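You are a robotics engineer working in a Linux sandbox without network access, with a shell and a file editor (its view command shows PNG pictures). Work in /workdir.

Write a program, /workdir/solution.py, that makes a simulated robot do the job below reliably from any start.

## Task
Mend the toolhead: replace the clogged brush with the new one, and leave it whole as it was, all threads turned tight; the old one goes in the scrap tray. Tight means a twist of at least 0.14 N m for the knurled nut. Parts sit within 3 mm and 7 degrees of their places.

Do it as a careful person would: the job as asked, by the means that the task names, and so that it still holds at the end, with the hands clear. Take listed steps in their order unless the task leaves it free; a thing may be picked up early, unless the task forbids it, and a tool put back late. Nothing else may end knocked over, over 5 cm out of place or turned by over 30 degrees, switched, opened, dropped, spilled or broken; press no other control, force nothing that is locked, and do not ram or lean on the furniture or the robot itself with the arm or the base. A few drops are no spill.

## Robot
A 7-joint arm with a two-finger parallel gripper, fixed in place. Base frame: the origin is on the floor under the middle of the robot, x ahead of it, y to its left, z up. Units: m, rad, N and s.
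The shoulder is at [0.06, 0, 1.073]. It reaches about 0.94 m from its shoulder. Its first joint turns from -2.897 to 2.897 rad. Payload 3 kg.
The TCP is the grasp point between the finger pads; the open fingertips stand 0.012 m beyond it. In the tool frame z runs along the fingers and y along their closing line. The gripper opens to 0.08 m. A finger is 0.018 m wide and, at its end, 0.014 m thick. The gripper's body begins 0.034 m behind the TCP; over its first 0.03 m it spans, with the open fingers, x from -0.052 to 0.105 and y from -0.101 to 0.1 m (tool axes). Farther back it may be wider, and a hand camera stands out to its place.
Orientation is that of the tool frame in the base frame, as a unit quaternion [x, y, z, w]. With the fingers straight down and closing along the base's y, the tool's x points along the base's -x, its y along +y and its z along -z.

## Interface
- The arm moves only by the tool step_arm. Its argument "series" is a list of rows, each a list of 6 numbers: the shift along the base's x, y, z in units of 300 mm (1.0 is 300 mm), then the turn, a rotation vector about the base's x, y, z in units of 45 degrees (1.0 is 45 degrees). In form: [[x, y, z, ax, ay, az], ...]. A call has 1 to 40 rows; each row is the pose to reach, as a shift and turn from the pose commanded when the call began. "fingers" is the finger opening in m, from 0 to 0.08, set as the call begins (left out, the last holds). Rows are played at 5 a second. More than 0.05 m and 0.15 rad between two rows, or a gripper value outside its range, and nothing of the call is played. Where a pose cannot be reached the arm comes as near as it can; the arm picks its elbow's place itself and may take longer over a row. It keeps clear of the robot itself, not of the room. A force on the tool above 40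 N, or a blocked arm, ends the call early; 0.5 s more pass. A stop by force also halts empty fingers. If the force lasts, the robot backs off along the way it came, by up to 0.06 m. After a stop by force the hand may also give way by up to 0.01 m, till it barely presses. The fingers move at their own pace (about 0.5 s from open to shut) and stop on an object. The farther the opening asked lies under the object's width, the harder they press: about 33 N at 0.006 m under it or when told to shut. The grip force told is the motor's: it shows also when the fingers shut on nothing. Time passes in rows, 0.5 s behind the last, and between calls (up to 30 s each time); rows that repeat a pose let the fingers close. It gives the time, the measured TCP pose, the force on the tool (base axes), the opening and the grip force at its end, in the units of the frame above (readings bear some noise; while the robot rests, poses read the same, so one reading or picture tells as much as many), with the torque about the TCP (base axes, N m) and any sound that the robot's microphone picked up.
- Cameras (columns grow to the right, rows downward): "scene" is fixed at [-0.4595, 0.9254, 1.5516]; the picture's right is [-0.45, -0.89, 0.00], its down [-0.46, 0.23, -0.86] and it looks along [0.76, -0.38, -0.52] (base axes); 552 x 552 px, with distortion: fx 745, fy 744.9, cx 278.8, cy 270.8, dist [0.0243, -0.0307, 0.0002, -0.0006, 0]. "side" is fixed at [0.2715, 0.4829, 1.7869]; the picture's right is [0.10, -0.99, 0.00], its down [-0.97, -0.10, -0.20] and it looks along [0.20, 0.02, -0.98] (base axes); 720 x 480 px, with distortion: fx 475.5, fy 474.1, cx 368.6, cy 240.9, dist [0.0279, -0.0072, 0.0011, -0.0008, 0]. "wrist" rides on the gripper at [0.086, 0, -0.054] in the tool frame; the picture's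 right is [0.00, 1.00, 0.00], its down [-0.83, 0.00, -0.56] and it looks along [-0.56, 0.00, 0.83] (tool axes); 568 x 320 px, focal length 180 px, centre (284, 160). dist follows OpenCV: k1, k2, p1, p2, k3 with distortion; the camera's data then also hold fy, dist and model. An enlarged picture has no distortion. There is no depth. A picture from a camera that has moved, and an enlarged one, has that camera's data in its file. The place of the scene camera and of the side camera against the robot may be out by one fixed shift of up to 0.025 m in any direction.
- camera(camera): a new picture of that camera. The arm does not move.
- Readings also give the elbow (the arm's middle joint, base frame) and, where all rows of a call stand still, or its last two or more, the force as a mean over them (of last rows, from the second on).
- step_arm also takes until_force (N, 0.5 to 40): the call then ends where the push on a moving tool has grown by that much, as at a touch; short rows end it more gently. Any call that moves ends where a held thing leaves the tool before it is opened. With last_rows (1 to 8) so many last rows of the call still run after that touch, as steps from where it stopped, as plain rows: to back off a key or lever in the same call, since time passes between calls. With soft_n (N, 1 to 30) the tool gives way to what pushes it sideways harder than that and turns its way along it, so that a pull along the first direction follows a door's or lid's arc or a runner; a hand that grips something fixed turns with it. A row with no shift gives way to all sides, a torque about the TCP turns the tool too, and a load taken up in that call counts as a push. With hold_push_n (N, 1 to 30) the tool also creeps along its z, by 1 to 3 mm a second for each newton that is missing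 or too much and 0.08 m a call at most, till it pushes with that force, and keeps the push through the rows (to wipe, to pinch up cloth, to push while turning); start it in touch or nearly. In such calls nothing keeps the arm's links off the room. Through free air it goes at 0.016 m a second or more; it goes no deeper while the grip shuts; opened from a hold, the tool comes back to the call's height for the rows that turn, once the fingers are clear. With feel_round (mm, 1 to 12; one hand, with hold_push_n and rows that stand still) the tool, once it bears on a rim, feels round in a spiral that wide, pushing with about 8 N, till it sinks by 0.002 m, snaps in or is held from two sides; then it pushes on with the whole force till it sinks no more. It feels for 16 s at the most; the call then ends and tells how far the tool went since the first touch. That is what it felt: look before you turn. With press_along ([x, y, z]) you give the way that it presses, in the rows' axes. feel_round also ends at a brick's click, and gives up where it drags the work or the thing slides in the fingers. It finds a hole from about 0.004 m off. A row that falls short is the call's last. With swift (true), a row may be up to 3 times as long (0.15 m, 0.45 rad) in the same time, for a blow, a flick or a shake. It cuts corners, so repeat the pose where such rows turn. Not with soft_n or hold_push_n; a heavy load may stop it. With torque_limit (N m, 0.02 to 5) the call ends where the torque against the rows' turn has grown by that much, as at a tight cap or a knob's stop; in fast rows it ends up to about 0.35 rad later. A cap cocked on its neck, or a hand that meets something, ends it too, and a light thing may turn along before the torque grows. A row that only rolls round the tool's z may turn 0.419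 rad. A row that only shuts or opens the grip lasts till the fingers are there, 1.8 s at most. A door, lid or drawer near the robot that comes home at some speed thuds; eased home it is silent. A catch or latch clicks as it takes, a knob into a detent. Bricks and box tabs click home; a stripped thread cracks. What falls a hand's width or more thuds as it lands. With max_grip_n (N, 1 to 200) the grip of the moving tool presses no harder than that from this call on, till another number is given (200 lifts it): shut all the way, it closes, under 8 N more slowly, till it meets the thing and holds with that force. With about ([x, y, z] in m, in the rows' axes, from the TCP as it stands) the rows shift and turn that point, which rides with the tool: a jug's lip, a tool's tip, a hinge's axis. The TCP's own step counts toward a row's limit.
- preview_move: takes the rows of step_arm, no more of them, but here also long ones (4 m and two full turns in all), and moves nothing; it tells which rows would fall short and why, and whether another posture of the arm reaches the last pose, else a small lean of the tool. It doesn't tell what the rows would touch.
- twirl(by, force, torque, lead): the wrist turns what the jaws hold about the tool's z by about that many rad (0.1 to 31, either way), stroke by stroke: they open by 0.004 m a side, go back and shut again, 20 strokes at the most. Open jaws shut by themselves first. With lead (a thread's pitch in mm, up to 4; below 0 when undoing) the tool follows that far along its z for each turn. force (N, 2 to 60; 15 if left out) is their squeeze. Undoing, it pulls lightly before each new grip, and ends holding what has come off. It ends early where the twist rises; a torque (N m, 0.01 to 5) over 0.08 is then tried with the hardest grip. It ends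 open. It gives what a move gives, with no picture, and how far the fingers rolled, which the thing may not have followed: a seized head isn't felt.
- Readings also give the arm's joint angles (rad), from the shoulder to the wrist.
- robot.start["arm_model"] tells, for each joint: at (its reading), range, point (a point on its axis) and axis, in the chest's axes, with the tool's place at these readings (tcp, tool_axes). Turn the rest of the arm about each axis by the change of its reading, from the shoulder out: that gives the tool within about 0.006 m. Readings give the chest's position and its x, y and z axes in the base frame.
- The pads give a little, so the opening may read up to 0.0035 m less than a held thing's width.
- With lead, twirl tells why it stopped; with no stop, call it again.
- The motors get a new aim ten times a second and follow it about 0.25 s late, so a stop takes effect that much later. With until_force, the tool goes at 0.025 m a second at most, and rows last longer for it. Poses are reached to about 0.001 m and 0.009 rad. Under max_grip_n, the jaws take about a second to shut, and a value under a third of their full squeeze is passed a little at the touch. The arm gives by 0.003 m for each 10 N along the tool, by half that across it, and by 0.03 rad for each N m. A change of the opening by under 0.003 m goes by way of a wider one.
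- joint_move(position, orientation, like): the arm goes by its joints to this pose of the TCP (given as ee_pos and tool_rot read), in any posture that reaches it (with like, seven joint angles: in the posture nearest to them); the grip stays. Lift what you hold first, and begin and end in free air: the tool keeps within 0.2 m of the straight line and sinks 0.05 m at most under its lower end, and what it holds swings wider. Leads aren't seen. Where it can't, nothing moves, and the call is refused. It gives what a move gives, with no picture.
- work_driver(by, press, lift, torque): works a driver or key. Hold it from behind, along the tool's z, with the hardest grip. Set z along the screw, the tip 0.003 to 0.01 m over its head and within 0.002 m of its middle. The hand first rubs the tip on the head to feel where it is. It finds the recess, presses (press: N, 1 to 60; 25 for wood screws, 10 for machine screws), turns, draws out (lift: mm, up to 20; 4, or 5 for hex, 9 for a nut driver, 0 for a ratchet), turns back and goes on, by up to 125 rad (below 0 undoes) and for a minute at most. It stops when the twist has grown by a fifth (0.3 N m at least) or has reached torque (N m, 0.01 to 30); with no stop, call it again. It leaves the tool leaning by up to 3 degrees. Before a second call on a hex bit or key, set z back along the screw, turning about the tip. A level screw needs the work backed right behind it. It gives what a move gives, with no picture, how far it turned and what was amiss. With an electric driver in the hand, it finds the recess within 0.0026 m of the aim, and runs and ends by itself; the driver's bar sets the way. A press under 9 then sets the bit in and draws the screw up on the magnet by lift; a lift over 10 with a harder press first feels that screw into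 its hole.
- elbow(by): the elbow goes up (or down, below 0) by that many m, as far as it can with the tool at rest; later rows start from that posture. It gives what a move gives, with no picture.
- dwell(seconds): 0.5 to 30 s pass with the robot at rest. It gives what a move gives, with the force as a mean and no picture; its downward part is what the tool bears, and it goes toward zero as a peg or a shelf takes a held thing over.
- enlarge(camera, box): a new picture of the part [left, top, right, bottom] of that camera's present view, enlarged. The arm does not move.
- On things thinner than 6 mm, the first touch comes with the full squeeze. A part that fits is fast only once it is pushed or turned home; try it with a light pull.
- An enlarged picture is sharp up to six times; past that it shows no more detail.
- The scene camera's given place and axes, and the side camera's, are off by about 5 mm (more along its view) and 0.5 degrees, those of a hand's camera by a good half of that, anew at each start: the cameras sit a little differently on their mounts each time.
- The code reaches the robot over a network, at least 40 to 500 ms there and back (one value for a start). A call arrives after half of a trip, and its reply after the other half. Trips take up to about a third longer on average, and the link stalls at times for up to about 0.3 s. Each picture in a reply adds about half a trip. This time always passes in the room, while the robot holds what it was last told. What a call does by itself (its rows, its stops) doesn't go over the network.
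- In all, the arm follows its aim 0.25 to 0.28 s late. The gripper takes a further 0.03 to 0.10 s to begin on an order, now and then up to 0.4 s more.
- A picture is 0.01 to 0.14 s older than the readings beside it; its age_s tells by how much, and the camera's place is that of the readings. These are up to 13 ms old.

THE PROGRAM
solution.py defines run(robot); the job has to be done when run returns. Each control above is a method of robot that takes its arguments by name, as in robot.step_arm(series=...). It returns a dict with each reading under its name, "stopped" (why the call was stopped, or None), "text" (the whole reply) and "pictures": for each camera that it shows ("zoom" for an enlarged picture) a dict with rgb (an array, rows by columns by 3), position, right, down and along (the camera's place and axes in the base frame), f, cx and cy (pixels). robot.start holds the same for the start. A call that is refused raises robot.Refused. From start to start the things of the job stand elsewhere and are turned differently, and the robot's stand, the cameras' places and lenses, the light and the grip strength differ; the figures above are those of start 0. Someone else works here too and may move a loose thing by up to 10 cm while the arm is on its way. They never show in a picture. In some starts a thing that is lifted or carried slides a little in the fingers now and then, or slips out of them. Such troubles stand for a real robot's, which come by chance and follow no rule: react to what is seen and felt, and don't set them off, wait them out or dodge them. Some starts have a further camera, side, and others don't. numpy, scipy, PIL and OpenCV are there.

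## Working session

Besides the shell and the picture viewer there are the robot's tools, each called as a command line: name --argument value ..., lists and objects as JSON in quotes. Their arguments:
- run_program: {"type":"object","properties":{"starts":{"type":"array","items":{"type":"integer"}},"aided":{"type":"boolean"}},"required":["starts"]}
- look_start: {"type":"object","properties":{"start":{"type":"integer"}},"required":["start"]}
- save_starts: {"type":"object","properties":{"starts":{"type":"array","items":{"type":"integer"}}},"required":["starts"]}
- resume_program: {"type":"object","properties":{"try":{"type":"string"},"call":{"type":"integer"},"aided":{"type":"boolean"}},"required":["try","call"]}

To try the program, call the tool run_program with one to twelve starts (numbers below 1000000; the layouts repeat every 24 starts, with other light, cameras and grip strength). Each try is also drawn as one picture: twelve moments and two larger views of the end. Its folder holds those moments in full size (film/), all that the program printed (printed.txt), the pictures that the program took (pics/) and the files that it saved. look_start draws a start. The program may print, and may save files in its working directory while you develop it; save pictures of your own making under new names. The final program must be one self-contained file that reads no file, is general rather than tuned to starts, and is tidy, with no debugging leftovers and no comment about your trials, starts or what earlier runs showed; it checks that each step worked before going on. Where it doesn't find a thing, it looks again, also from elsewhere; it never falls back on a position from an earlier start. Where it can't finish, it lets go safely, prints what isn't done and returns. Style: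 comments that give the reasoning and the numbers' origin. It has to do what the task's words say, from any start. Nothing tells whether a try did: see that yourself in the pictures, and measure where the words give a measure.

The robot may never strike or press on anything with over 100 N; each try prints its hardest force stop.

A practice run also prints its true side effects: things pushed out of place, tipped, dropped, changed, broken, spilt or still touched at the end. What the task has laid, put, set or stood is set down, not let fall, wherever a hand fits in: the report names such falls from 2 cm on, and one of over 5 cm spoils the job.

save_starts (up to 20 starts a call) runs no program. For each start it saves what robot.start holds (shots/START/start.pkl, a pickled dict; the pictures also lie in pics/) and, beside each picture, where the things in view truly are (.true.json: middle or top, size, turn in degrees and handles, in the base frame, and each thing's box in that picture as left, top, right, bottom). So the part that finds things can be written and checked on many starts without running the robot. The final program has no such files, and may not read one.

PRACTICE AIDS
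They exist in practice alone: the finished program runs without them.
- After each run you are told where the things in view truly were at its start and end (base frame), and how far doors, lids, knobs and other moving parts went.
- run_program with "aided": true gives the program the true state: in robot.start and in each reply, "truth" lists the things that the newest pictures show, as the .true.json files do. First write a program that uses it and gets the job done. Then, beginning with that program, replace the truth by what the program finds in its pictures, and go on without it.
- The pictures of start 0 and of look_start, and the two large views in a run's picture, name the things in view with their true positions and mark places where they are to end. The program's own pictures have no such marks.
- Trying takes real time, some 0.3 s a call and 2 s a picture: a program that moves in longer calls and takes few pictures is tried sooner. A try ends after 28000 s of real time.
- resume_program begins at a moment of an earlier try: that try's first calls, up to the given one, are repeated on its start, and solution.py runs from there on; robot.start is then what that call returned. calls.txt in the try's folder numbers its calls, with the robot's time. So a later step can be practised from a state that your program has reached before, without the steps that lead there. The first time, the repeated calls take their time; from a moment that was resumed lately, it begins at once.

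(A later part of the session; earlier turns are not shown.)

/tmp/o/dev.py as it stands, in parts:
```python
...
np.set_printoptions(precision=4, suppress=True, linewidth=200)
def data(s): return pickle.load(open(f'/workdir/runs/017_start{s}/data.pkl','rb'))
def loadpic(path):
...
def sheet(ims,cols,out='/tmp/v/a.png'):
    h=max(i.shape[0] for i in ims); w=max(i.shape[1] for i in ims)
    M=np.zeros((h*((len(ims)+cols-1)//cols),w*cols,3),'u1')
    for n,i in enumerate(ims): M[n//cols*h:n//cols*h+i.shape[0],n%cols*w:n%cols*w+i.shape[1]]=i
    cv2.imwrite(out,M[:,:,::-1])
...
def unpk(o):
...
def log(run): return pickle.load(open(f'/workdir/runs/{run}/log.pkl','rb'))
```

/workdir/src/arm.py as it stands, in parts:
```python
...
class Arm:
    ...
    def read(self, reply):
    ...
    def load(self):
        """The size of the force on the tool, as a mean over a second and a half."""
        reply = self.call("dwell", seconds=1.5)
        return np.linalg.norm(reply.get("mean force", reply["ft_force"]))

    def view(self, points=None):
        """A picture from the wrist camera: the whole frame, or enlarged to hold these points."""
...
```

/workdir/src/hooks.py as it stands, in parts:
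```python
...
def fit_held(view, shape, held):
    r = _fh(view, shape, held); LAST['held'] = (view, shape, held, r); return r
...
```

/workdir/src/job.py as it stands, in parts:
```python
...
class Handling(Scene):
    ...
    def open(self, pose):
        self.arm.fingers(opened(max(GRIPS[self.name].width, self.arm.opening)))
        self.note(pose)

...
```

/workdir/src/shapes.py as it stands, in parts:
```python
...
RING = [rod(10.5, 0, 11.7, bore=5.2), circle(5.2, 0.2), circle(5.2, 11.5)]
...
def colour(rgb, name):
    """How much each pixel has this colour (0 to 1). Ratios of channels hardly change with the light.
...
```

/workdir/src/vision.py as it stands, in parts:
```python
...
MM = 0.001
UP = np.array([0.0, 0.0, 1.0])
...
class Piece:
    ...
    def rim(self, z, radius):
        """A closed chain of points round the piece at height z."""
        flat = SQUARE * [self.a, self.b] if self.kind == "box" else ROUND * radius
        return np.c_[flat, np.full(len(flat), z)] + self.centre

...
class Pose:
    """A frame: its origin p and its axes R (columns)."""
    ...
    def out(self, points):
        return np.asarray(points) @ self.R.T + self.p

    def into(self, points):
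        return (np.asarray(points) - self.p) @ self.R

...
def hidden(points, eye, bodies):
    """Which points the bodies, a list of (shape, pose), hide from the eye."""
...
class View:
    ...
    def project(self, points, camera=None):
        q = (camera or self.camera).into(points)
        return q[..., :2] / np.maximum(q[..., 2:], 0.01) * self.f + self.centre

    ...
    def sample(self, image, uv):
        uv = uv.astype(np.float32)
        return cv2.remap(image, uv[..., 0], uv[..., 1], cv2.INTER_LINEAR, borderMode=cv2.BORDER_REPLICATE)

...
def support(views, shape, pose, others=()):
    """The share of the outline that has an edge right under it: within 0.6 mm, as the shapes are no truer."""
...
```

```bash
cd /workdir && cat > /tmp/h1.py <<'E'
import sys,glob; sys.path.insert(0,'/workdir')
exec(open('/workdir/dev.py').read())
ims=[]; data_=[]
for d in sorted(glob.glob('/workdir/runs/03[3-6]_start*')):
    run=d.split('/')[-1]
    try: L=log(run)
    except Exception as e: continue
    for k,(kind,name,o,tr) in enumerate(L):
        if kind=='held' and name=='buffer':
            view,shape,held,(P,sup)=unpk(o); data_.append((run,o))
            if len([1 for r,_ in data_ if r==run])==1:
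                im=np.clip(view.rgb,0,255).astype('u1')[:,150:420].copy(); cv2.putText(im,run[9:],(3,16),0,.55,(255,255,255),1); ims.append(im)
pickle.dump(data_,open('/tmp/heldrings.pkl','wb'))
sheet(ims[:32],8); print(len(ims))
E
python3 /tmp/h1.py; sed -n 1,396p src/vision.py
```

```text
35
"""Mends the toolhead: the clogged brush goes in the scrap tray, and the new one takes its place.

From the bottom up the toolhead is a body that stands loose in a dock, the brush, a rubber buffer and a brass
sleeve on the brush's collar, a knurled nut, and a clear cap that snaps on. The job:

    1. cap off and nut off, each stood on a bare spot of the table
    2. buffer and sleeve from the old brush onto the new one, which stands in its block
    3. old brush laid in the tray, new brush into the body
    4. nut on and tight, cap on and tried with a pull

Everything is found with the wrist camera, by fitting the outlines of simple shapes to the edges in its pictures.
The program keeps a pose for each thing, looks again before each grip and after each release, and chooses each
step from that state. So a part that is moved or slips is searched for, and the work goes on from there.
"""
import copy
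from contextlib import suppress
from dataclasses import dataclass
from functools import partial

import cv2
import numpy as np
from scipy import ndimage
from scipy.spatial.transform import Rotation as Rot

MM = 0.001
UP = np.array([0.0, 0.0, 1.0])


def heading(yaw):
    return np.array([np.cos(yaw), np.sin(yaw), 0.0])


def turn(axis, angle):
    """Rotation matrix about the x, y or z axis."""
    return Rot.from_euler(axis, angle).as_matrix()


def wrap(angle):
    return (angle + np.pi) % (2 * np.pi) - np.pi


# ---------------------------------------------------------------------------------------------
# Shapes. A shape is a list of pieces along its own z; sizes are given in mm.
# ---------------------------------------------------------------------------------------------

SQUARE = np.column_stack([np.interp(np.arange(65) / 16, range(5), c) for c in ([1, -1, -1, 1, 1], [1, 1, -1, -1, 1])])
ROUND = np.array([heading(a)[:2] for a in np.linspace(0, 2 * np.pi, 41)])
ALONG = np.linspace(0, 1, 11)[:, None]


class Piece:
    """A box (a, b: half sides) or a cone (a, b: radii at z0 and z1), its axis at (x, y).

    'solid' pieces hide what lies behind them; 'lines' names the edges that show in pictures:
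    b(ottom), t(op) and s(ides).
    """

    def __init__(self, kind, a, b, z0, z1, x=0.0, y=0.0, bore=0.0, solid=True, lines="bts"):
        self.kind, self.solid, self.lines = kind, solid, lines
        self.a, self.b, self.z0, self.z1, self.bore = a * MM, b * MM, z0 * MM, z1 * MM, bore * MM
        self.centre = np.array([x * MM, y * MM, 0.0])

    def rim(self, z, radius):
        """A closed chain of points round the piece at height z."""
        flat = SQUARE * [self.a, self.b] if self.kind == "box" else ROUND * radius
        return np.c_[flat, np.full(len(flat), z)] + self.centre

    def edges(self, eye):
        """Short segments (starts, ends) along the edges, as seen from eye in the shape's frame."""
        foot, top = self.rim(self.z0, self.a), self.rim(self.z1, self.b)
        chains = [chain for key, chain in (("b", foot), ("t", top)) if key in self.lines]
        if "s" in self.lines and self.kind == "box":
            chains += [foot[k] + ALONG * (top[k] - foot[k]) for k in range(0, 64, 16)]
        elif "s" in self.lines:
            # The outline of a cone runs where the line of sight grazes it.
            e = eye - self.centre
            r_eye = self.a + (self.b - self.a) * (e[2] - self.z0) / (self.z1 - self.z0)
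            graze = np.arccos(np.clip(r_eye / max(np.hypot(e[0], e[1]), 1e-6), -1, 1))
            for side in (graze, -graze):
                d = heading(np.arctan2(e[1], e[0]) + side)
                low, high = self.a * d + self.z0 * UP, self.b * d + self.z1 * UP
                chains.append(self.centre + low + ALONG * (high - low))
        chains = chains or [np.zeros((1, 3))]
        return np.vstack([c[:-1] for c in chains]), np.vstack([c[1:] for c in chains])

    def gaps(self, points):
        """How far each point is from the piece, taken as a box or a rod; 0 inside it."""
        p = np.abs(points - self.centre - (self.z0 + self.z1) / 2 * UP)
        across = p[:, :2] - [self.a, self.b] if self.kind == "box" else np.hypot(p[:, :1], p[:, 1:2]) - self.a
        return np.linalg.norm(np.maximum(np.c_[across, p[:, 2] - (self.z1 - self.z0) / 2], 0), axis=1)

    def hides(self, points, eye):
        """Which points lie behind this piece. It is shrunk a little, so as not to hide its own edges."""
        skin = 0.25 * MM
        p = points - self.centre
        d = eye - points
        d = np.where(np.abs(d) < 1e-9, 1e-9, d)
        ends = (np.array([self.z0 + skin, self.z1 - skin])[:, None] - p[:, 2]) / d[:, 2]
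        enter, leave = np.maximum(ends.min(0), 0), np.minimum(ends.max(0), 1)
        if self.kind == "box":
            for k, half in enumerate((self.a - skin, self.b - skin)):
                ends = (np.array([-half, half])[:, None] - p[:, k]) / d[:, k]
                enter, leave = np.maximum(enter, ends.min(0)), np.minimum(leave, ends.max(0))
            return enter < leave
        nearest = np.minimum(np.maximum(-(p * d)[:, :2].sum(1) / (d * d)[:, :2].sum(1), enter), leave)
        off_axis = [np.linalg.norm((p + d * t[:, None])[:, :2], axis=1) for t in (nearest, enter, leave)]
        radius = self.a + (self.b - self.a) * (p[:, 2] + d[:, 2] * nearest - self.z0) / (self.z1 - self.z0)
        return (enter < leave) & (off_axis[0] < radius - skin) & (np.maximum(*off_axis[1:]) > self.bore + skin)


def box(half_x, half_y, z0, z1, **more):
    return Piece("box", half_x, half_y, z0, z1, **more)


def cone(r0, r1, z0, z1, **more):
    return Piece("cone", r0, r1, z0, z1, **more)


def rod(r, z0, z1, **more):
    return Piece("cone", r, r, z0, z1, **more)


def circle(r, z, **more):
    return Piece("cone", r, r, z - 1, z, solid=False, lines="t", **more)


def raised(shape, height):
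    """The shape, that many mm up its axis."""
    pieces = [copy.copy(piece) for piece in shape]
    for piece in pieces:
        piece.z0, piece.z1 = piece.z0 + height * MM, piece.z1 + height * MM
    return pieces


def rims(shape, pose):
    """Points round the foot and the top of each piece of a shape: one array a piece."""
    return [pose.out(np.vstack([piece.rim(piece.z0, piece.a), piece.rim(piece.z1, piece.b)])) for piece in shape]


class Pose:
    """A frame: its origin p and its axes R (columns)."""

    def __init__(self, p, R=np.eye(3)):
        self.p, self.R = np.array(p, float), np.array(R, float)

    def __mul__(self, other):
        return Pose(self.p + self.R @ other.p, self.R @ other.R)

    def inverse(self):
        return Pose(-self.R.T @ self.p, self.R.T)

    def out(self, points):
        return np.asarray(points) @ self.R.T + self.p

    def into(self, points):
        return (np.asarray(points) - self.p) @ self.R

    def moved(self, shift):
        return Pose(self.p + shift, self.R)

    def turned(self, yaw, point):
        """Turned about the plumb line through that point."""
        return Pose(point, turn("z", yaw)) * self.moved(-point)

    def varied(self, change):
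        """Shifted by change[:3] and turned by the rotation vector change[3:], in its own axes."""
        return self * Pose(change[:3], cv2.Rodrigues(np.array(change[3:6], float))[0])

    @property
    def axis(self):
        return self.R[:, 2]

    @property
    def yaw(self):
        return np.arctan2(self.R[1, 0], self.R[0, 0])


def standing(x, y, z, yaw=0.0):
    return Pose([x, y, z], turn("z", yaw))


def hidden(points, eye, bodies):
    """Which points the bodies, a list of (shape, pose), hide from the eye."""
    out = np.zeros(len(points), bool)
    for shape, pose in bodies:
        p, e = pose.into(points), pose.into(eye)
        for piece in shape:
            if piece.solid:
                out |= piece.hides(p, e)
    return out


# ---------------------------------------------------------------------------------------------
# Pictures of the wrist camera
# ---------------------------------------------------------------------------------------------

# The camera's nominal place on the tool (columns: right, down, along), from the robot's data.
MOUNT = Pose([0.086, 0.0, -0.054], np.array([[0, 1, 0], [-0.8269, 0, -0.5623], [-0.5623, 0, 0.8269]]).T)
PALM = 34 * MM      # behind the TCP


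def fingers_shape(opening):
    """The fingers and the palm in the tool frame, a little oversize, to blank them out of pictures."""
    half = opening / MM / 2
    shape = [box(16, 104, -70, -33.5)]
    for side in (-1, 1):
        shape.append(box(10.5, 8.5, -12, 13, y=side * (half + 7.5)))
        shape.append(box(12, 14, -40, -8, y=side * (half + 15)))
    return shape


class View:
    """One picture with its camera. 'error' is the mount's error (shift, rotation vector)."""

    def __init__(self, picture, opening, error):
        axes = np.array([picture["right"], picture["down"], picture["along"]], float).T
        self.given = Pose(picture["position"], Rot.from_matrix(axes).as_matrix())
        self.tool = self.given * Pose(MOUNT.p, Rot.from_matrix(MOUNT.R).as_matrix()).inverse()
        self.camera = self.given.varied(error)
        self.hand = (fingers_shape(opening), self.tool)
        self.f = picture["f"]
        self.centre = np.array([picture["cx"], picture["cy"]]) - 0.5   # OpenCV counts from pixel middles
        self.rgb = picture["rgb"].astype(np.float32)
        self.size = np.array(self.rgb.shape[1::-1])
        # Edges are judged against the picture's own brightness, which differs with the light.
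        self.image = cv2.GaussianBlur(self.rgb, (0, 0), 0.7) / max(np.median(self.rgb.max(2)), 40)
        self.fields = {}

    def project(self, points, camera=None):
        q = (camera or self.camera).into(points)
        return q[..., :2] / np.maximum(q[..., 2:], 0.01) * self.f + self.centre

    def scale(self, point):
        """Pixels per m at that point."""
        return self.f / max(self.camera.into(point)[2], 0.02)

    def inside(self, uv, margin=2):
        return ((uv > margin) & (uv < self.size - 1 - margin)).all(-1)

    def sample(self, image, uv):
        uv = uv.astype(np.float32)
        return cv2.remap(image, uv[..., 0], uv[..., 1], cv2.INTER_LINEAR, borderMode=cv2.BORDER_REPLICATE)

    def uncovered(self, bodies):
        """A picture that is 0 where the hand or these bodies are, and 1 elsewhere."""
        mask = np.ones(self.rgb.shape[:2], np.float32)
        for shape, pose in [self.hand, *bodies]:
            for points in rims(shape, pose):
                corners = np.clip(self.project(points), -3000, 3000).round().astype(np.int32)
                cv2.fillConvexPoly(mask, cv2.convexHull(corners), 0)
        return mask

    def field(self, blur):
        """The edges, smeared by blur pixels. The doubled angle keeps their direction and drops their sign."""
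        blur = 1.3 ** np.round(np.log(max(blur, 0.6)) / np.log(1.3))
        if blur not in self.fields:
            gx = cv2.Sobel(self.image, cv2.CV_32F, 1, 0) / 8
            gy = cv2.Sobel(self.image, cv2.CV_32F, 0, 1) / 8
            xx, xy, yy = (gx * gx).sum(2), (gx * gy).sum(2), (gy * gy).sum(2)
            field = np.dstack([xx - yy, 2 * xy]) / (xx + yy + EDGE ** 2)[..., None]
            self.fields[blur] = cv2.GaussianBlur(field, (0, 0), blur) * np.float32(blur)
        return self.fields[blur]

    def meet(self, uv, z):
        """Where the rays through these pixels meet the level z."""
        rays = np.c_[(np.atleast_2d(uv) - self.centre) / self.f, np.ones(len(np.atleast_2d(uv)))] @ self.camera.R.T
        return self.camera.p + rays * ((z - self.camera.p[2]) / rays[:, 2])[:, None]


def segments(shape, pose, eye):
    """Starts and ends of all edge segments of a shape, in the base frame."""
    local = pose.into(eye)
    parts = [piece.edges(local) for piece in shape]
    return pose.out(np.vstack([p[0] for p in parts])), pose.out(np.vstack([p[1] for p in parts]))


def outline(view, shape, pose, others=()):
    """The edges that should show: (indices, points, pixels, normals in the picture, lengths in pixels)."""
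    eye = view.camera.p
    starts, ends = segments(shape, pose, eye)
    points = (starts + ends) / 2
    uv = view.project(points)
    along = view.project(ends) - view.project(starts)
    length = np.linalg.norm(along, axis=1)
    seen = view.inside(uv) & (length > 0.05) & ~hidden(points, eye, [(shape, pose), view.hand, *others])
    k = np.flatnonzero(seen)
    return k, points[k], uv[k], along[k, ::-1] * [1, -1] / length[k, None], length[k]


# A step of this share of the picture's brightness per pixel counts as half an edge; grain is about 0.01.
EDGE = 0.035


def scan(view, shape, poses, shifts, grain, others=()):
    """Tries each pose with each shift, and gives the score of all: how well the outline lies on edges.

    grain is the spacing of the trials (m); the edges are smeared that wide, so none falls between two.
    """
    field = view.field(0.6 * grain * view.scale(poses[0].p))
    scores = np.zeros((len(poses), len(shifts)))
    for i, pose in enumerate(poses):
        _, points, _, n, length = outline(view, shape, pose, others)
        if len(points) < 10:
            continue
        uv = view.project(points[None] + shifts[:, None])
        match = (view.sample(field, uv) * np.c_[n[:, 0] ** 2 - n[:, 1] ** 2, 2 * n[:, 0] * n[:, 1]]).sum(2)
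        scores[i] = (match * view.inside(uv)) @ length / length.sum()
    return scores


def nearest_edges(view, uv, normals, reach):
    """For each outline point the offset (pixels) of the best edge within reach, and its strength (0 to 1)."""
    steps = np.arange(-np.ceil(reach) - 1, np.ceil(reach) + 1.1, 0.5)
    tangents = normals[:, ::-1] * [1, -1]
    line = uv[:, None] + steps[None, :, None] * normals[:, None]
    profile = sum(view.sample(view.image, line + s * tangents[:, None]) for s in (-1.2, 0, 1.2)) / 3
    slope = np.linalg.norm(profile[:, 2:] - profile[:, :-2], axis=2)
    at, mid, before, after = steps[2:-2], slope[:, 1:-1], slope[:, :-2], slope[:, 2:]
    strength = mid ** 2 / (mid ** 2 + EDGE ** 2) * (mid >= before) * (mid > after)
    best = (strength * mid ** 0.25 * np.exp(-(at / reach) ** 2)).argmax(1)
    k = np.arange(len(uv)), best
    vertex = 0.5 * (before[k] - after[k]) / np.minimum(before[k] - 2 * mid[k] + after[k], -1e-9)
    return at[best] + 0.5 * np.clip(vertex, -0.5, 0.5), strength[k]


def match(view, shape, pose, reach, others=()):
    """Pairs the outline with the picture's edges: (indices, edge pixels, normals, weights)."""
    k, _, uv, normals, length = outline(view, shape, pose, others)
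    if len(k) == 0:
        return k, uv, normals, length
    offset, strength = nearest_edges(view, uv, normals, max(reach * view.scale(pose.p), 1.5))
    return k, uv + offset[:, None] * normals, normals, strength * length / 10


def support(views, shape, pose, others=()):
    """The share of the outline that has an edge right under it: within 0.6 mm, as the shapes are no truer."""
    found, whole = 0.0, 1e-9
    for view in views:
        _, _, uv, normals, length = outline(view, shape, pose, others)
        if len(uv):
            scale = view.scale(pose.p)
            offset, strength = nearest_edges(view, uv, normals, max(0.8 * MM * scale, 1.5))
            found += (strength * (np.abs(offset) < max(0.6 * MM * scale, 0.9))) @ length / scale
            whole += length.sum() / scale
    # A sliver at a picture's border would fit anywhere, so half of the thing has to be in the frame to count in full.
    framed = max(view.inside(view.project(np.vstack(rims(shape, pose)))).mean() for view in views)
    return found / whole * min(2 * framed, 1)


def solve(views, pairs, model, start, prior, spread):
    """Robust least squares: the parameters that lay the outline on its paired edges.

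    model(parameters) gives (shape, pose, mount error or None); spread is how far each may lie from prior.
    """
    def misses(parameters):
        shape, pose, error = model(parameters)
        out = []
        for view, (k, edges, normals, _) in zip(views, pairs):
            camera = view.camera if error is None else view.given.varied(error)
            starts, ends = segments(shape, pose, camera.p)
            out.append(((view.project((starts[k] + ends[k]) / 2, camera) - edges) * normals).sum(1))
        return np.concatenate(out)

    weights = np.concatenate([p[3] for p in pairs])
    x = np.array(start, float)
    slopes = None
    for _ in range(6):
        miss = misses(x)
        if len(miss) == 0:
            break
        if slopes is None:
            slopes = np.column_stack([(misses(x + 0.01 * s) - miss) / 0.01 for s in np.diag(spread)])
        width = max(1.5 * np.median(np.abs(miss)), 0.7)
        w = weights / (1 + (miss / width) ** 2) ** 2
        normal = slopes.T @ (slopes * w[:, None]) + np.eye(len(x))
        x -= spread * np.linalg.solve(normal, slopes.T @ (w * miss) + (x - prior) / spread)
    return x


def refine(views, model, start, spread, others=(), reaches=(2 * MM, 1.2 * MM, 0.7 * MM, 0.5 * MM)):
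    """Draws the model onto the edges, looking less far each round. Gives parameters and support."""
    x, spread = np.array(start, float), np.array(spread, float)
    for reach in reaches:
        shape, pose, error = model(x)
        if error is not None:
            for view in views:
                view.camera = view.given.varied(error)
        pairs = [match(view, shape, pose, reach, others) for view in views]
        x = solve(views, pairs, model, x, np.array(start, float), spread)
    return x, support(views, *model(x)[:2], others)


def grid(half, step):
    """Level shifts out to half, as an array of vectors."""
    line = np.arange(-round(half / step), round(half / step) + 1) * step
    return np.array([[x, y, 0.0] for x in line for y in line])
```

View /tmp/v/a.png

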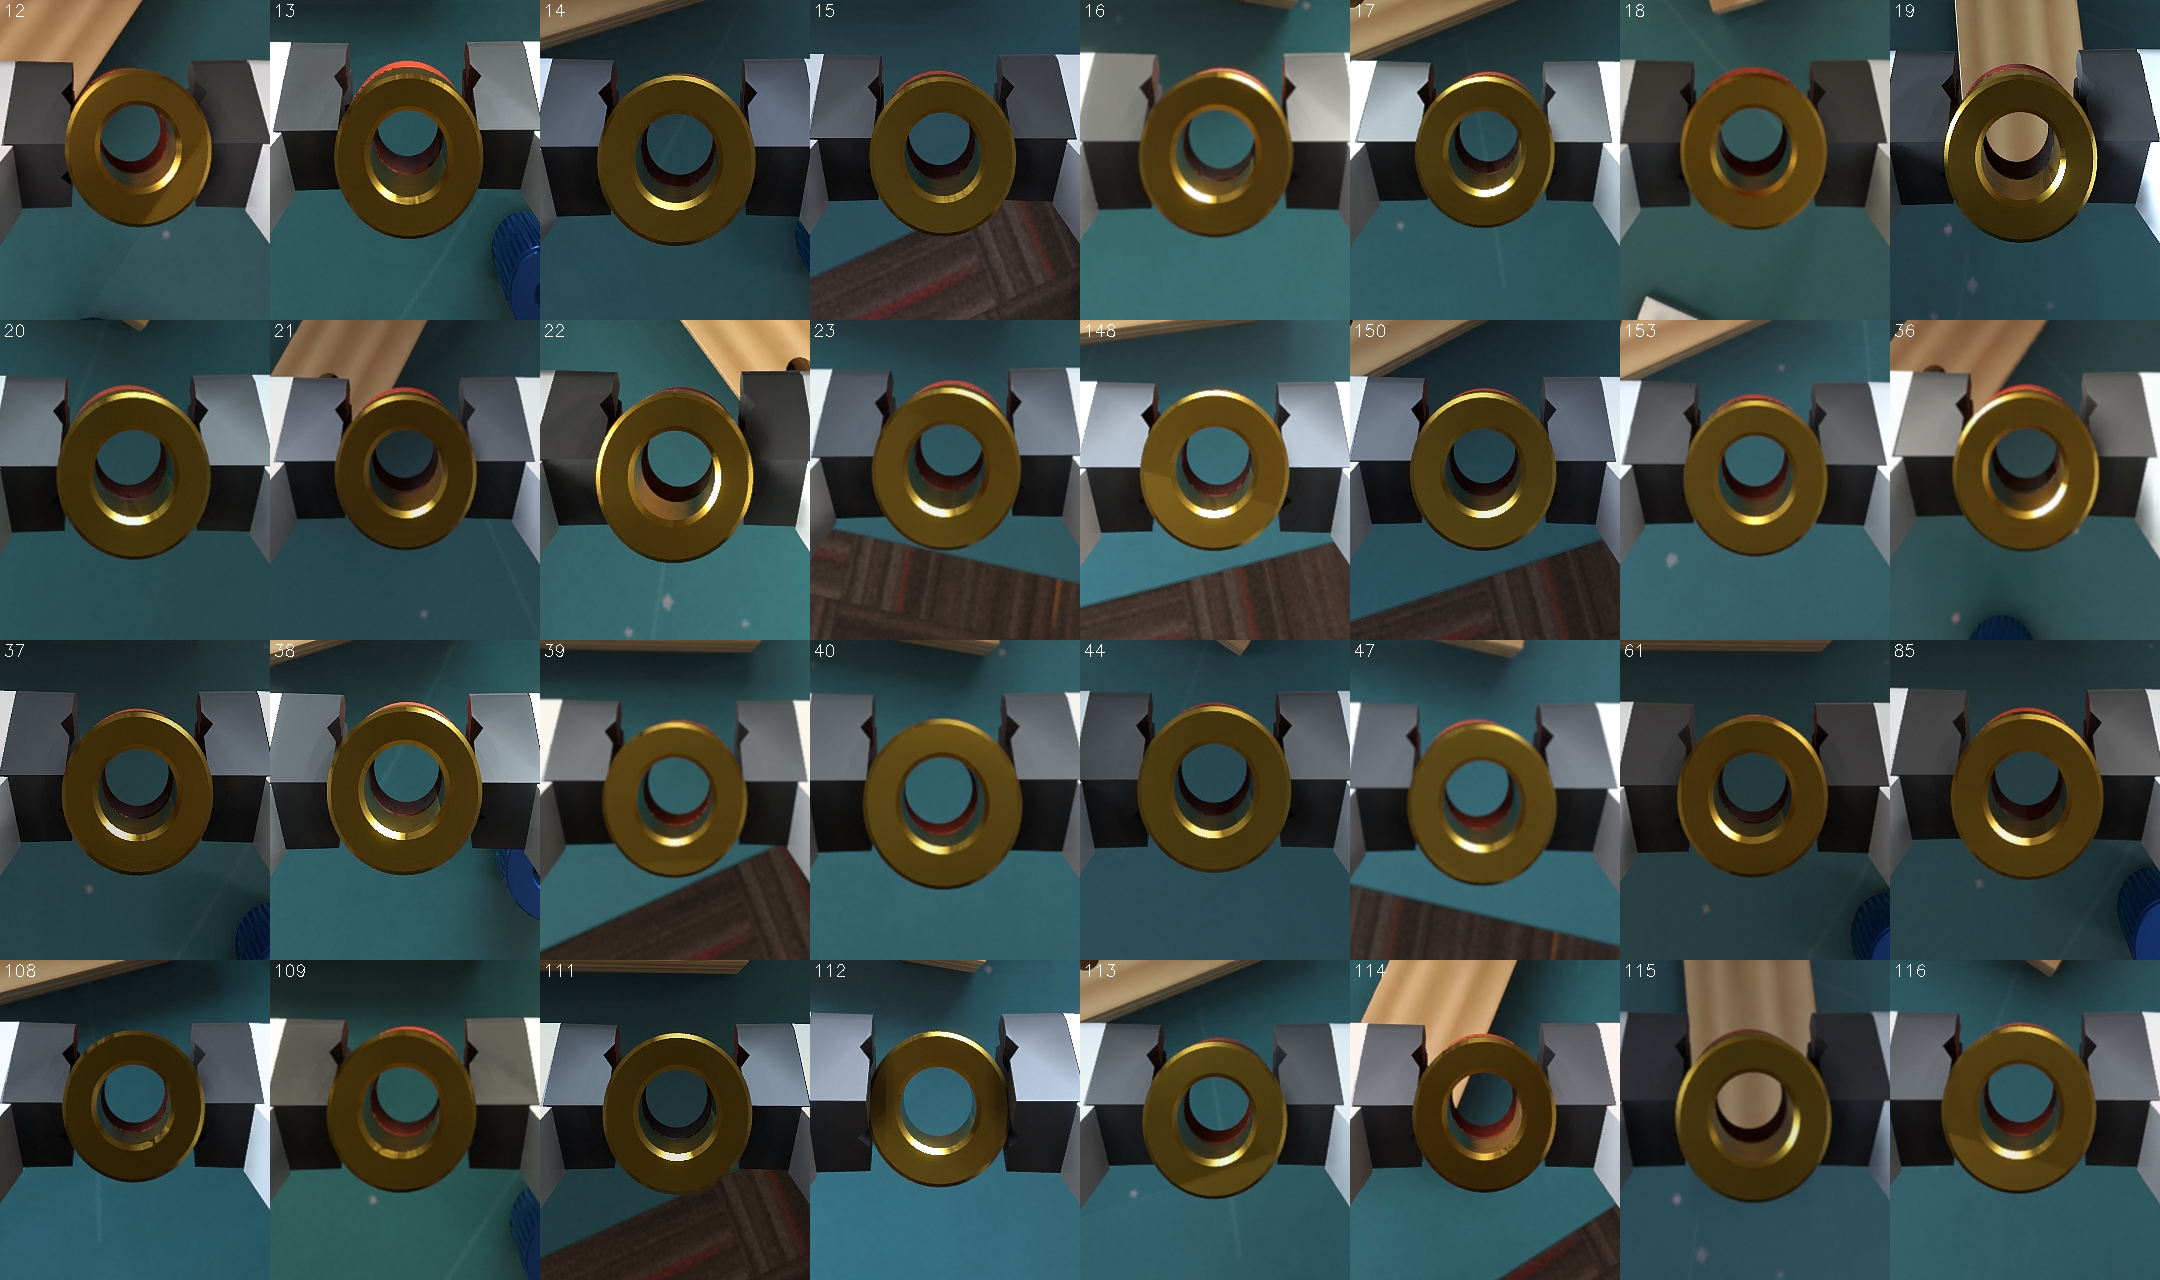

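```bash
cd /workdir && cat > /tmp/h2.py <<'E'
import sys,glob; sys.path.insert(0,'/workdir')
exec(open('/workdir/dev.py').read())
D=pickle.load(open('/tmp/heldrings.pkl','rb')); ims=[]
for run,o in D:
    view,shape,held,(P,sup)=unpk(o)
    if len(shape)<6: print(run,'single'); continue
    S,fs=fit_held(view,RING,held*Pose(12*MM*UP))
    top=view.tool*S; low=top*Pose(-12*MM*UP)
    sb=support([view],RING[1:2],low,[(RING,top),(RING,low)])
    sb2=support([view],RING,low,[(RING,top)])
    pts=low.out(np.vstack([RING[0].rim(z*MM,5.2*MM) for z in (3,6,9)]))
    shown=pts[~hidden(pts,view.camera.p,[(RING,top),(RING,low)])]
    red=view.sample(colour(view.rgb,'red'),view.project(shown)[None]).mean()
    nt=view.sample(colour(view.rgb,'not table'),view.project(shown)[None]).mean()
    print(run,'pair %.2f sleeve %.2f  slide %.1f  foot-edge %.2f all %.2f red %.2f nottable %.2f n %d'%(sup,fs,(held.into(S.p)[2]-.012)*1e3,sb,sb2,red,nt,len(shown)))
E
python3 /tmp/h2.py
```

```text
033_start12 pair 0.97 sleeve 0.98  slide 0.5  foot-edge 0.88 all 0.90 red 0.70 nottable 0.84 n 85
033_start12 pair 0.97 sleeve 0.97  slide -0.2  foot-edge 0.87 all 0.93 red 0.82 nottable 1.00 n 85
033_start13 pair 0.96 sleeve 0.98  slide 0.5  foot-edge 0.99 all 0.98 red 0.41 nottable 0.87 n 66
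033_start13 pair 0.93 sleeve 0.98  slide -0.8  foot-edge 1.00 all 0.99 red 0.58 nottable 1.00 n 66
033_start14 pair 0.98 sleeve 0.99  slide 1.2  foot-edge 1.00 all 0.98 red 0.56 nottable 0.65 n 83
033_start14 pair 0.97 sleeve 0.98  slide -0.2  foot-edge 0.95 all 0.96 red 0.80 nottable 1.00 n 84
033_start15 pair 0.99 sleeve 0.99  slide 1.3  foot-edge 1.00 all 0.93 red 0.54 nottable 0.71 n 74
033_start15 pair 0.95 sleeve 0.97  slide 0.6  foot-edge 1.00 all 0.99 red 0.75 nottable 1.00 n 83
033_start16 pair 0.95 sleeve 0.97  slide -0.4  foot-edge 0.98 all 0.97 red 0.06 nottable 0.65 n 79
033_start16 pair 0.96 sleeve 0.95  slide -1.4  foot-edge 0.95 all 0.97 red 0.14 nottable 1.00 n 83
033_start17 pair 0.98 sleeve 0.98  slide -0.6  foot-edge 0.99 all 0.98 red 0.29 nottable 0.70 n 76
033_start17 pair 0.98 sleeve 0.97  slide -0.1  foot-edge 0.91 all 0.96 red 0.47 nottable 1.00 n 81
033_start18 pair 0.98 sleeve 0.98  slide 0.4  foot-edge 0.99 all 0.98 red 0.62 nottable 0.76 n 85
033_start18 pair 0.91 sleeve 0.96  slide 0.1  foot-edge 0.64 all 0.83 red 0.73 nottable 1.00 n 102
033_start19 pair 0.96 sleeve 0.99  slide 0.4  foot-edge 1.00 all 0.99 red 0.55 nottable 1.00 n 73
033_start19 pair 0.98 sleeve 0.97  slide -0.3  foot-edge 0.88 all 0.96 red 0.53 nottable 1.00 n 77
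033_start20 pair 0.98 sleeve 0.99  slide 0.4  foot-edge 0.99 all 0.98 red 0.51 nottable 0.77 n 75
033_start20 pair 0.98 sleeve 0.98  slide -0.3  foot-edge 0.99 all 0.99 red 0.68 nottable 1.00 n 75
033_start21 pair 0.98 sleeve 0.98  slide 0.1  foot-edge 0.94 all 0.96 red 0.53 nottable 0.88 n 72
033_start21 pair 0.98 sleeve 0.97  slide -0.2  foot-edge 1.00 all 0.98 red 0.61 nottable 1.00 n 72
033_start22 pair 0.96 sleeve 0.99  slide 0.9  foot-edge 1.00 all 0.99 red 0.63 nottable 0.80 n 80
033_start22 pair 0.95 sleeve 0.96  slide -0.2  foot-edge 0.75 all 0.90 red 0.78 nottable 1.00 n 89
033_start23 pair 0.96 sleeve 0.98  slide -0.4  foot-edge 0.99 all 0.97 red 0.62 nottable 0.77 n 72
033_start23 pair 0.98 sleeve 0.97  slide -0.8  foot-edge 0.80 all 0.93 red 0.74 nottable 1.00 n 82
035_start148 pair 0.91 sleeve 0.98  slide -0.1  foot-edge 0.99 all 0.98 red 0.39 nottable 0.60 n 84
035_start148 pair 0.97 sleeve 0.92  slide -0.5  foot-edge 0.87 all 0.94 red 0.62 nottable 1.00 n 82
035_start150 pair 0.99 sleeve 0.99  slide 0.6  foot-edge 0.99 all 0.99 red 0.65 nottable 0.72 n 84
035_start150 pair 0.98 sleeve 0.98  slide -0.1  foot-edge 0.99 all 0.98 red 0.76 nottable 1.00 n 84
035_start153 pair 0.96 sleeve 0.98  slide 0.6  foot-edge 0.99 all 0.98 red 0.61 nottable 0.81 n 79
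035_start153 pair 0.95 sleeve 0.96  slide -0.3  foot-edge 1.00 all 0.97 red 0.74 nottable 1.00 n 80
035_start36 pair 0.97 sleeve 0.97  slide 0.2  foot-edge 0.99 all 0.96 red 0.43 nottable 0.91 n 74
035_start36 pair 0.97 sleeve 0.97  slide -0.0  foot-edge 0.98 all 0.97 red 0.67 nottable 1.00 n 75
035_start37 pair 0.99 sleeve 0.99  slide 2.0  foot-edge 1.00 all 0.99 red 0.32 nottable 0.70 n 80
035_start37 pair 0.99 sleeve 0.99  slide -0.2  foot-edge 0.99 all 0.99 red 0.57 nottable 1.00 n 82
035_start38 pair 0.97 sleeve 0.99  slide 0.4  foot-edge 0.99 all 0.99 red 0.17 nottable 0.71 n 79
035_start38 pair 0.99 sleeve 0.98  slide -0.8  foot-edge 0.99 all 0.99 red 0.26 nottable 1.00 n 83
035_start39 pair 0.98 sleeve 0.98  slide -0.3  foot-edge 0.99 all 0.97 red 0.45 nottable 0.65 n 84
035_start39 pair 0.95 sleeve 0.95  slide -0.3  foot-edge 0.96 all 0.96 red 0.81 nottable 1.00 n 87
035_start40 pair 0.96 sleeve 0.94  slide 0.6  foot-edge 0.41 all 0.71 red 0.18 nottable 0.29 n 82
035_start40 pair 0.93 sleeve 0.95  slide -0.3  foot-edge 0.90 all 0.93 red 0.80 nottable 1.00 n 101
035_start44 pair 0.99 sleeve 0.99  slide 0.9  foot-edge 0.99 all 0.99 red 0.57 nottable 0.68 n 86
035_start44 pair 0.97 sleeve 0.96  slide -0.4  foot-edge 0.99 all 0.98 red 0.75 nottable 1.00 n 86
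035_start47 pair 0.96 sleeve 0.97  slide -0.4  foot-edge 0.99 all 0.94 red 0.40 nottable 0.63 n 78
035_start47 pair 0.93 sleeve 0.95  slide 0.5  foot-edge 0.90 all 0.93 red 0.69 nottable 1.00 n 90
035_start61 pair 0.98 sleeve 0.99  slide 0.9  foot-edge 0.75 all 0.88 red 0.30 nottable 0.60 n 80
035_start61 pair 0.96 sleeve 0.98  slide -0.4  foot-edge 0.95 all 0.97 red 0.58 nottable 1.00 n 85
035_start85 pair 0.99 sleeve 0.99  slide 1.4  foot-edge 0.99 all 0.96 red 0.64 nottable 0.83 n 75
035_start85 pair 0.98 sleeve 0.96  slide -0.9  foot-edge 0.92 all 0.94 red 0.77 nottable 1.00 n 83
036_start108 pair 0.96 sleeve 0.98  slide 0.5  foot-edge 0.80 all 0.89 red 0.27 nottable 0.44 n 84
036_start108 pair 0.96 sleeve 0.97  slide -0.1  foot-edge 0.56 all 0.85 red 0.38 nottable 1.00 n 83
036_start109 pair 0.97 sleeve 0.98  slide -0.1  foot-edge 0.99 all 0.98 red 0.56 nottable 0.76 n 81
036_start109 pair 0.97 sleeve 0.97  slide -0.1  foot-edge 1.00 all 0.99 red 0.64 nottable 1.00 n 80
036_start111 pair 0.92 sleeve 0.93  slide -0.2  foot-edge 0.87 all 0.95 red 0.11 nottable 0.63 n 81
036_start111 pair 0.99 sleeve 0.99  slide 2.4  foot-edge 0.81 all 0.87 red 0.36 nottable 1.00 n 86
036_start112 pair 0.84 sleeve 0.92  slide -7.6  foot-edge 0.22 all 0.64 red 0.00 nottable 0.01 n 82
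036_start112 pair 0.87 sleeve 0.93  slide -1.8  foot-edge 0.52 all 0.70 red 0.06 nottable 1.00 n 85
036_start113 pair 0.97 sleeve 0.98  slide 1.9  foot-edge 0.99 all 0.97 red 0.59 nottable 0.74 n 77
036_start113 pair 0.96 sleeve 0.97  slide -0.2  foot-edge 0.87 all 0.96 red 0.73 nottable 1.00 n 78
036_start114 pair 0.97 sleeve 0.98  slide 0.5  foot-edge 0.97 all 0.98 red 0.68 nottable 0.93 n 82
036_start114 pair 0.97 sleeve 0.96  slide -0.7  foot-edge 0.99 all 0.98 red 0.77 nottable 1.00 n 81
036_start115 pair 0.95 sleeve 0.97  slide 0.6  foot-edge 0.87 all 0.87 red 0.48 nottable 1.00 n 74
036_start115 pair 0.95 sleeve 0.96  slide -0.4  foot-edge 0.95 all 0.96 red 0.69 nottable 1.00 n 86
036_start116 pair 0.98 sleeve 0.98  slide -0.0  foot-edge 0.99 all 0.98 red 0.59 nottable 0.68 n 83
036_start116 pair 0.97 sleeve 0.97  slide -0.2  foot-edge 0.98 all 0.96 red 0.72 nottable 1.00 n 84
036_start117 pair 0.96 sleeve 0.95  slide -0.4  foot-edge 0.98 all 0.96 red 0.55 nottable 0.82 n 74
036_start117 pair 0.95 sleeve 0.94  slide 0.4  foot-edge 0.38 all 0.78 red 0.52 nottable 1.00 n 71
036_start118 pair 0.98 sleeve 0.98  slide 1.2  foot-edge 0.99 all 0.93 red 0.64 nottable 0.81 n 76
036_start118 pair 0.99 sleeve 0.99  slide -0.3  foot-edge 0.99 all 0.99 red 0.80 nottable 1.00 n 84
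036_start119 pair 0.99 sleeve 0.99  slide -0.7  foot-edge 0.99 all 0.99 red 0.50 nottable 0.64 n 85
036_start119 pair 0.98 sleeve 0.98  slide -0.7  foot-edge 0.99 all 0.99 red 0.68 nottable 1.00 n 85
```

```bash
cd /workdir && echo "--- lowered"; grep -h "lowered buffer\|lowered sleeve" runs/03[0-6]_*/log.txt | awk '{print $NF}' | tr -d ']' | sort -n | tr '\n' ' '; echo; echo "--- ring measures"; for f in runs/02[6-9]_*/log.txt runs/03[0-6]_*/log.txt; do grep -H "\(measure\|locate\) \(buffer\|sleeve\)" $f; done | sed 's/runs\///; s/\/log.txt://' | awk '{for(i=1;i<=NF;i++) if($i=="sup") s=$(i+1); if (s<0.8 || $3=="locate") print}' | cut -c1-150 | head -120
```

```text
--- lowered
-9.5 -1.2 -0.6 -0.5 -0.5 -0.3 -0.3 -0.2 -0.2 -0.1 -0.1         0.1 0.2 0.2 0.2 0.2 0.2 0.2 0.2 0.4 0.4 0.4 0.4 0.5 0.5 0.5 0.5 0.5 0.6 0.6 0.7 0.7 0.7 0.7 0.7 0.8 0.8 0.8 0.9 0.9 1.1 1.5 1.7 1.8 1.8 2.1 2.1 2.3 6.9 17.5 70.3 
--- ring measures
028_start29  #162 locate sleeve ok sup 0.90 [0.68] d=[ -1.8  -0.6 -41.5] err [ 0.1  0.6 -1. ] tilt 0/0
028_start29  #171 locate buffer ok sup 0.99 [0.87] d=[ -1.4  -0.  -40.7] err [ 0.5  0.1 -0.2] tilt 1/0
028_start29  #218 measure buffer ok sup 0.71 [0.83 0.83] d=[0.9 0.4 0. ] err [-0.7 -1.   0.2] tilt 0/0
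029_start48  #131 measure buffer NO sup 0.46  d=[-1.5 -5.3  0. ] 
029_start48  #132 measure buffer NO sup 0.34  d=[ 15.7 -13.3   0. ] 
029_start48  #144 locate sleeve NO sup 0.37  d=[-180.5   34.3  -32.3] err [-339.7  134.1   52.6] tilt 92/95
029_start48  #161 locate sleeve NO sup 0.33  d=[-107.    20.9  -12.7] err [-268.4  114.8   78.1] tilt 7/95
029_start52  #183 locate sleeve ok sup 0.83 [0.49] d=[-142.9  237.5 -188.6] err [-0.1  1.3 -1.4] tilt 87/90
029_start52  #193 locate buffer NO sup 0.73 [0.] d=[-143.4  236.8 -176.1] err [-130.6  245.7    1.2] tilt 86/15
029_start52  #198 locate buffer ok sup 0.90 [0.94] d=[  -6.6   -3.8 -184.5] err [ 0.3  1.1 -1.9] tilt 13/15
029_start52  #668 measure buffer NO sup 0.52  d=[-0.9 -7.2 -0. ] err [-10.4  87.7  87.8] tilt 0/180
029_start54  #287 locate sleeve NO sup 0.95 [0.] d=[  -7.4  118.3 -242. ] err [ -4.7 -48.4  -0.6] tilt 94/90
029_start54  #292 locate sleeve NO sup 0.49  d=[  -3.3  177.7 -245.8] err [ 5.1  5.3 -4.2] tilt 93/90
029_start54  #304 locate sleeve NO sup 0.92 [0.] d=[  -6.9  118.7 -241.9] err [ -4.5 -48.1  -0.5] tilt 94/90
029_start55  #177 measure buffer ok sup 0.76 [0.76 0.84] d=[ 0.6 -0.2 -0. ] err [ 0.3 -0.3  0.6] tilt 0/0
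029_start59  #186 locate sleeve ok sup 0.92 [0.71] d=[ -0.3  -0.2 -83.1] err [-0.3  0.6 -2.4] tilt 1/0
029_start59  #195 locate buffer ok sup 0.94 [0.92] d=[ -0.2  -0.3 -81.5] err [-0.3  0.4 -0.9] tilt 2/0
029_start59  #244 measure buffer ok sup 0.77 [0.89 0.8 ] d=[-0.8 -0.9 -0. ] err [-0.2 -1.8 -0.5] tilt 0/0
031_start78  #191 measure buffer ok sup 0.77 [0.88 0.84] d=[ 0.9 -0.3 -0. ] err [ 1.  -0.7 -0.1] tilt 0/0
031_start79  #149 measure buffer ok sup 0.78 [0.64 0.51] d=[ 0.2 -0.7 -0. ] err [-0.1 -0.5  0.3] tilt 0/0
031_start79  #189 measure buffer ok sup 0.77 [0.81 0.85] d=[ 0.3 -0.7 -0. ] err [ 0.6 -1.2  0.3] tilt 0/0
031_start80  #182 measure buffer ok sup 0.74 [0.83 0.87] d=[ 1.3 -1.   0. ] err [-0.2 -1.1  0.2] tilt 0/0
031_start98  #206 measure buffer ok sup 0.77 [0.91 0.85] d=[ 1.3 -0.8 -0. ] err [ 0.5 -0.6  0.4] tilt 0/0
032_start103  #185 measure buffer ok sup 0.76 [0.77 0.85] d=[ 0.2 -0.9 -0. ] err [-0.1 -0.5  0.3] tilt 0/0
032_start104  #190 locate sleeve NO sup 0.44  d=[  33.2 -122.2 -113.9] err [-120.1 -179.6   82.8] tilt 6/180
032_start104  #196 locate sleeve ok sup 0.87 [0.52] d=[ 153.5   57.8 -197.8] err [-0.4  0.3 -1.1] tilt 2/180
032_start104  #205 locate buffer NO sup 0.49  d=[  40.8 -129.1 -102.5] err [  10.  -141.6   77.1] tilt 2/90
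032_start104  #210 locate buffer NO sup 0.50  d=[ 153.    61.8 -191.7] err [122.1  49.  -12.1] tilt 4/90
032_start104  #214 locate buffer ok sup 0.90 [0.74] d=[  26.    10.1 -175.6] err [ 0.5 -0.  -1.5] tilt 88/90
032_start104  #386 locate buffer NO sup 0.47  d=[-202.8  530.5  -92.9] err [-171.3  466.7   -6.8] tilt 4/0
032_start104  #390 locate buffer ok sup 0.95 [0.95] d=[-30.7  63.2 -86.8] err [ 0.3 -0.6 -0.7] tilt 2/0
032_start122  #171 locate sleeve ok sup 0.93 [0.51] d=[   0.3   -0.4 -184.8] err [ 0.3 -0.4 -1.1] tilt 2/0
032_start122  #181 locate buffer ok sup 0.91 [0.74] d=[  -0.2   -0.4 -184.1] err [-0.  -0.2 -0.5] tilt 1/0
033_start18  #184 locate sleeve ok sup 0.94 [0.71] d=[  1.    2.2 -27.6] 
033_start18  #193 locate buffer NO sup 0.90 [0.03] d=[  0.7   2.5 -14.9] 
033_start18  #197 locate buffer ok sup 0.99 [0.89] d=[  0.4   2.8 -26.8] 
033_start18  #247 measure buffer ok sup 0.75 [0.83 0.91] d=[-0.7  1.  -0. ] 
035_start39  #155 measure buffer ok sup 0.73 [0.7  0.51] d=[ 0.8 -0.4 -0. ] 
035_start44  #193 measure buffer ok sup 0.79 [0.86 0.83] d=[ 0.1 -1.6 -0. ] 
035_start47  #151 measure buffer ok sup 0.71 [0.64 0.5 ] d=[-1.3 -0.3 -0. ] 
036_start109  #188 measure buffer ok sup 0.79 [0.83 0.88] d=[ 1.4 -0.8 -0. ] err [-0.4 -0.7 -0.1] tilt 0/0
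036_start110  #167 locate sleeve NO sup 0.42 [0.37] d=[-122.3  102.2 -189.3] err [ 52.9 361.1 737.7] tilt 86/90
036_start110  #198 locate sleeve NO sup 0.41 [0.03] d=[  78.6  -50.1 -111.3] err [251.  203.2 821.1] tilt 4/90
036_start112  #188 measure buffer NO sup 0.63 [0.21 0.41] d=[ 1.1 -0.5  0. ] err [-186.   157.7  -26.2] tilt 0/0
036_start112  #203 locate sleeve ok sup 0.91 [0.73] d=[  0.9  -0.4 -12.8] err [ 1.  -0.4 -1. ] tilt 3/0
036_start112  #212 locate buffer NO sup 0.87 [0.12] d=[ 1.3 -0.8 -0.7] err [-185.9  157.5  -26.9] tilt 1/0
036_start112  #216 locate buffer ok sup 0.87 [0.31] d=[  1.3  -0.8 -12.1] err [-185.8  157.5  -38.3] tilt 0/0
036_start112  #285 locate sleeve ok sup 0.90 [0.72] d=[ 0.  -0.2  0.2] err [ 1.  -0.4 -0.8] tilt 2/0
036_start112  #295 locate buffer NO sup 0.89 [0.12] d=[-0.2  0.3 11.4] err [-408.8  295.6   53.1] tilt 3/90
036_start112  #299 locate buffer ok sup 0.86 [0.31] d=[-0.3 -0.2  0.3] err [-409.   295.3   42. ] tilt 1/90
036_start112  #328 locate sleeve ok sup 0.89 [0.72] d=[ 0.1 -0.1  0.2] err [ 1.2 -0.6 -0.5] tilt 3/0
036_start112  #337 locate buffer NO sup 0.90 [0.14] d=[-0.1  0.4 11.1] err [-409.   295.6   53.1] tilt 2/90
036_start112  #341 locate buffer ok sup 0.89 [0.31] d=[-0.   0.1 -0.1] err [-409.   295.4   41.9] tilt 1/90
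036_start112  #393 locate sleeve ok sup 0.81 [0.59] d=[  68.1 -106.9 -243.6] err [-0.  -0.1 -1.7] tilt 92/90
036_start112  #404 locate buffer NO sup 0.81 [0.08] d=[  67.9 -107.1 -230.8] err [-286.1  120.9   -4.6] tilt 90/90
036_start112  #410 locate buffer NO sup 0.56 [0.] d=[  65.3 -103.3 -238.5] err [-288.7  124.7  -12.6] tilt 92/90
036_start112  #422 locate buffer NO sup 0.86 [0.1] d=[  68.1 -106.9 -231.4] err [-285.9  121.    -5.5] tilt 92/90
036_start112  #426 locate buffer NO sup 0.59 [0.] d=[  66.2 -104.1 -236.9] err [-287.9  123.8  -11. ] tilt 92/90
036_start112  #430 locate buffer ok sup 0.64 [0.49] d=[ 312.1 -271.3 -228.5] err [-41.  -34.1  -2.1] tilt 88/90
036_start112  #480 measure sleeve ok sup 0.79 [0.5] d=[ 0.3 -0.2 -0. ] err [ 0.3 -0.4 -1.7] tilt 92/90
036_start112  #597 measure sleeve NO sup 0.04 [0.] d=[-10.4  -3.1   0. ] err [ 97.6 146.9 739.8] tilt 0/0
036_start112  #612 locate sleeve NO sup 0.81 [0.] d=[157.7 117.6  13.1] err [261.7 271.8 746.8] tilt 92/0
036_start112  #622 locate sleeve NO sup 0.81 [0.] d=[157.7 117.8  12.5] err [261.6 272.  746.2] tilt 92/0
036_start112  #646 locate sleeve NO sup 0.80 [0.] d=[157.8 117.7  12.5] err [261.7 271.9 746.2] tilt 92/0
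036_start112  #657 locate sleeve NO sup 0.79 [0.] d=[157.8 117.7  12.6] err [261.7 271.9 746.3] tilt 92/0
036_start115  #172 locate sleeve ok sup 0.89 [0.61] d=[ -0.3   0.9 -74. ] err [ 0.   0.4 -1.1] tilt 1/0
036_start115  #183 locate buffer ok sup 0.95 [0.86] d=[ -0.4   0.5 -73. ] err [ 0.   0.3 -0.1] tilt 2/0
036_start117  #141 measure buffer ok sup 0.77 [0.63 0.52] d=[ 1.  -0.8 -0. ] err [-0.1 -0.7  0.3] tilt 0/0
036_start117  #183 measure buffer ok sup 0.79 [0.83 0.8 ] d=[ 1.6 -0.6 -0. ] err [ 0.2 -0.7  0.3] tilt 0/0
```

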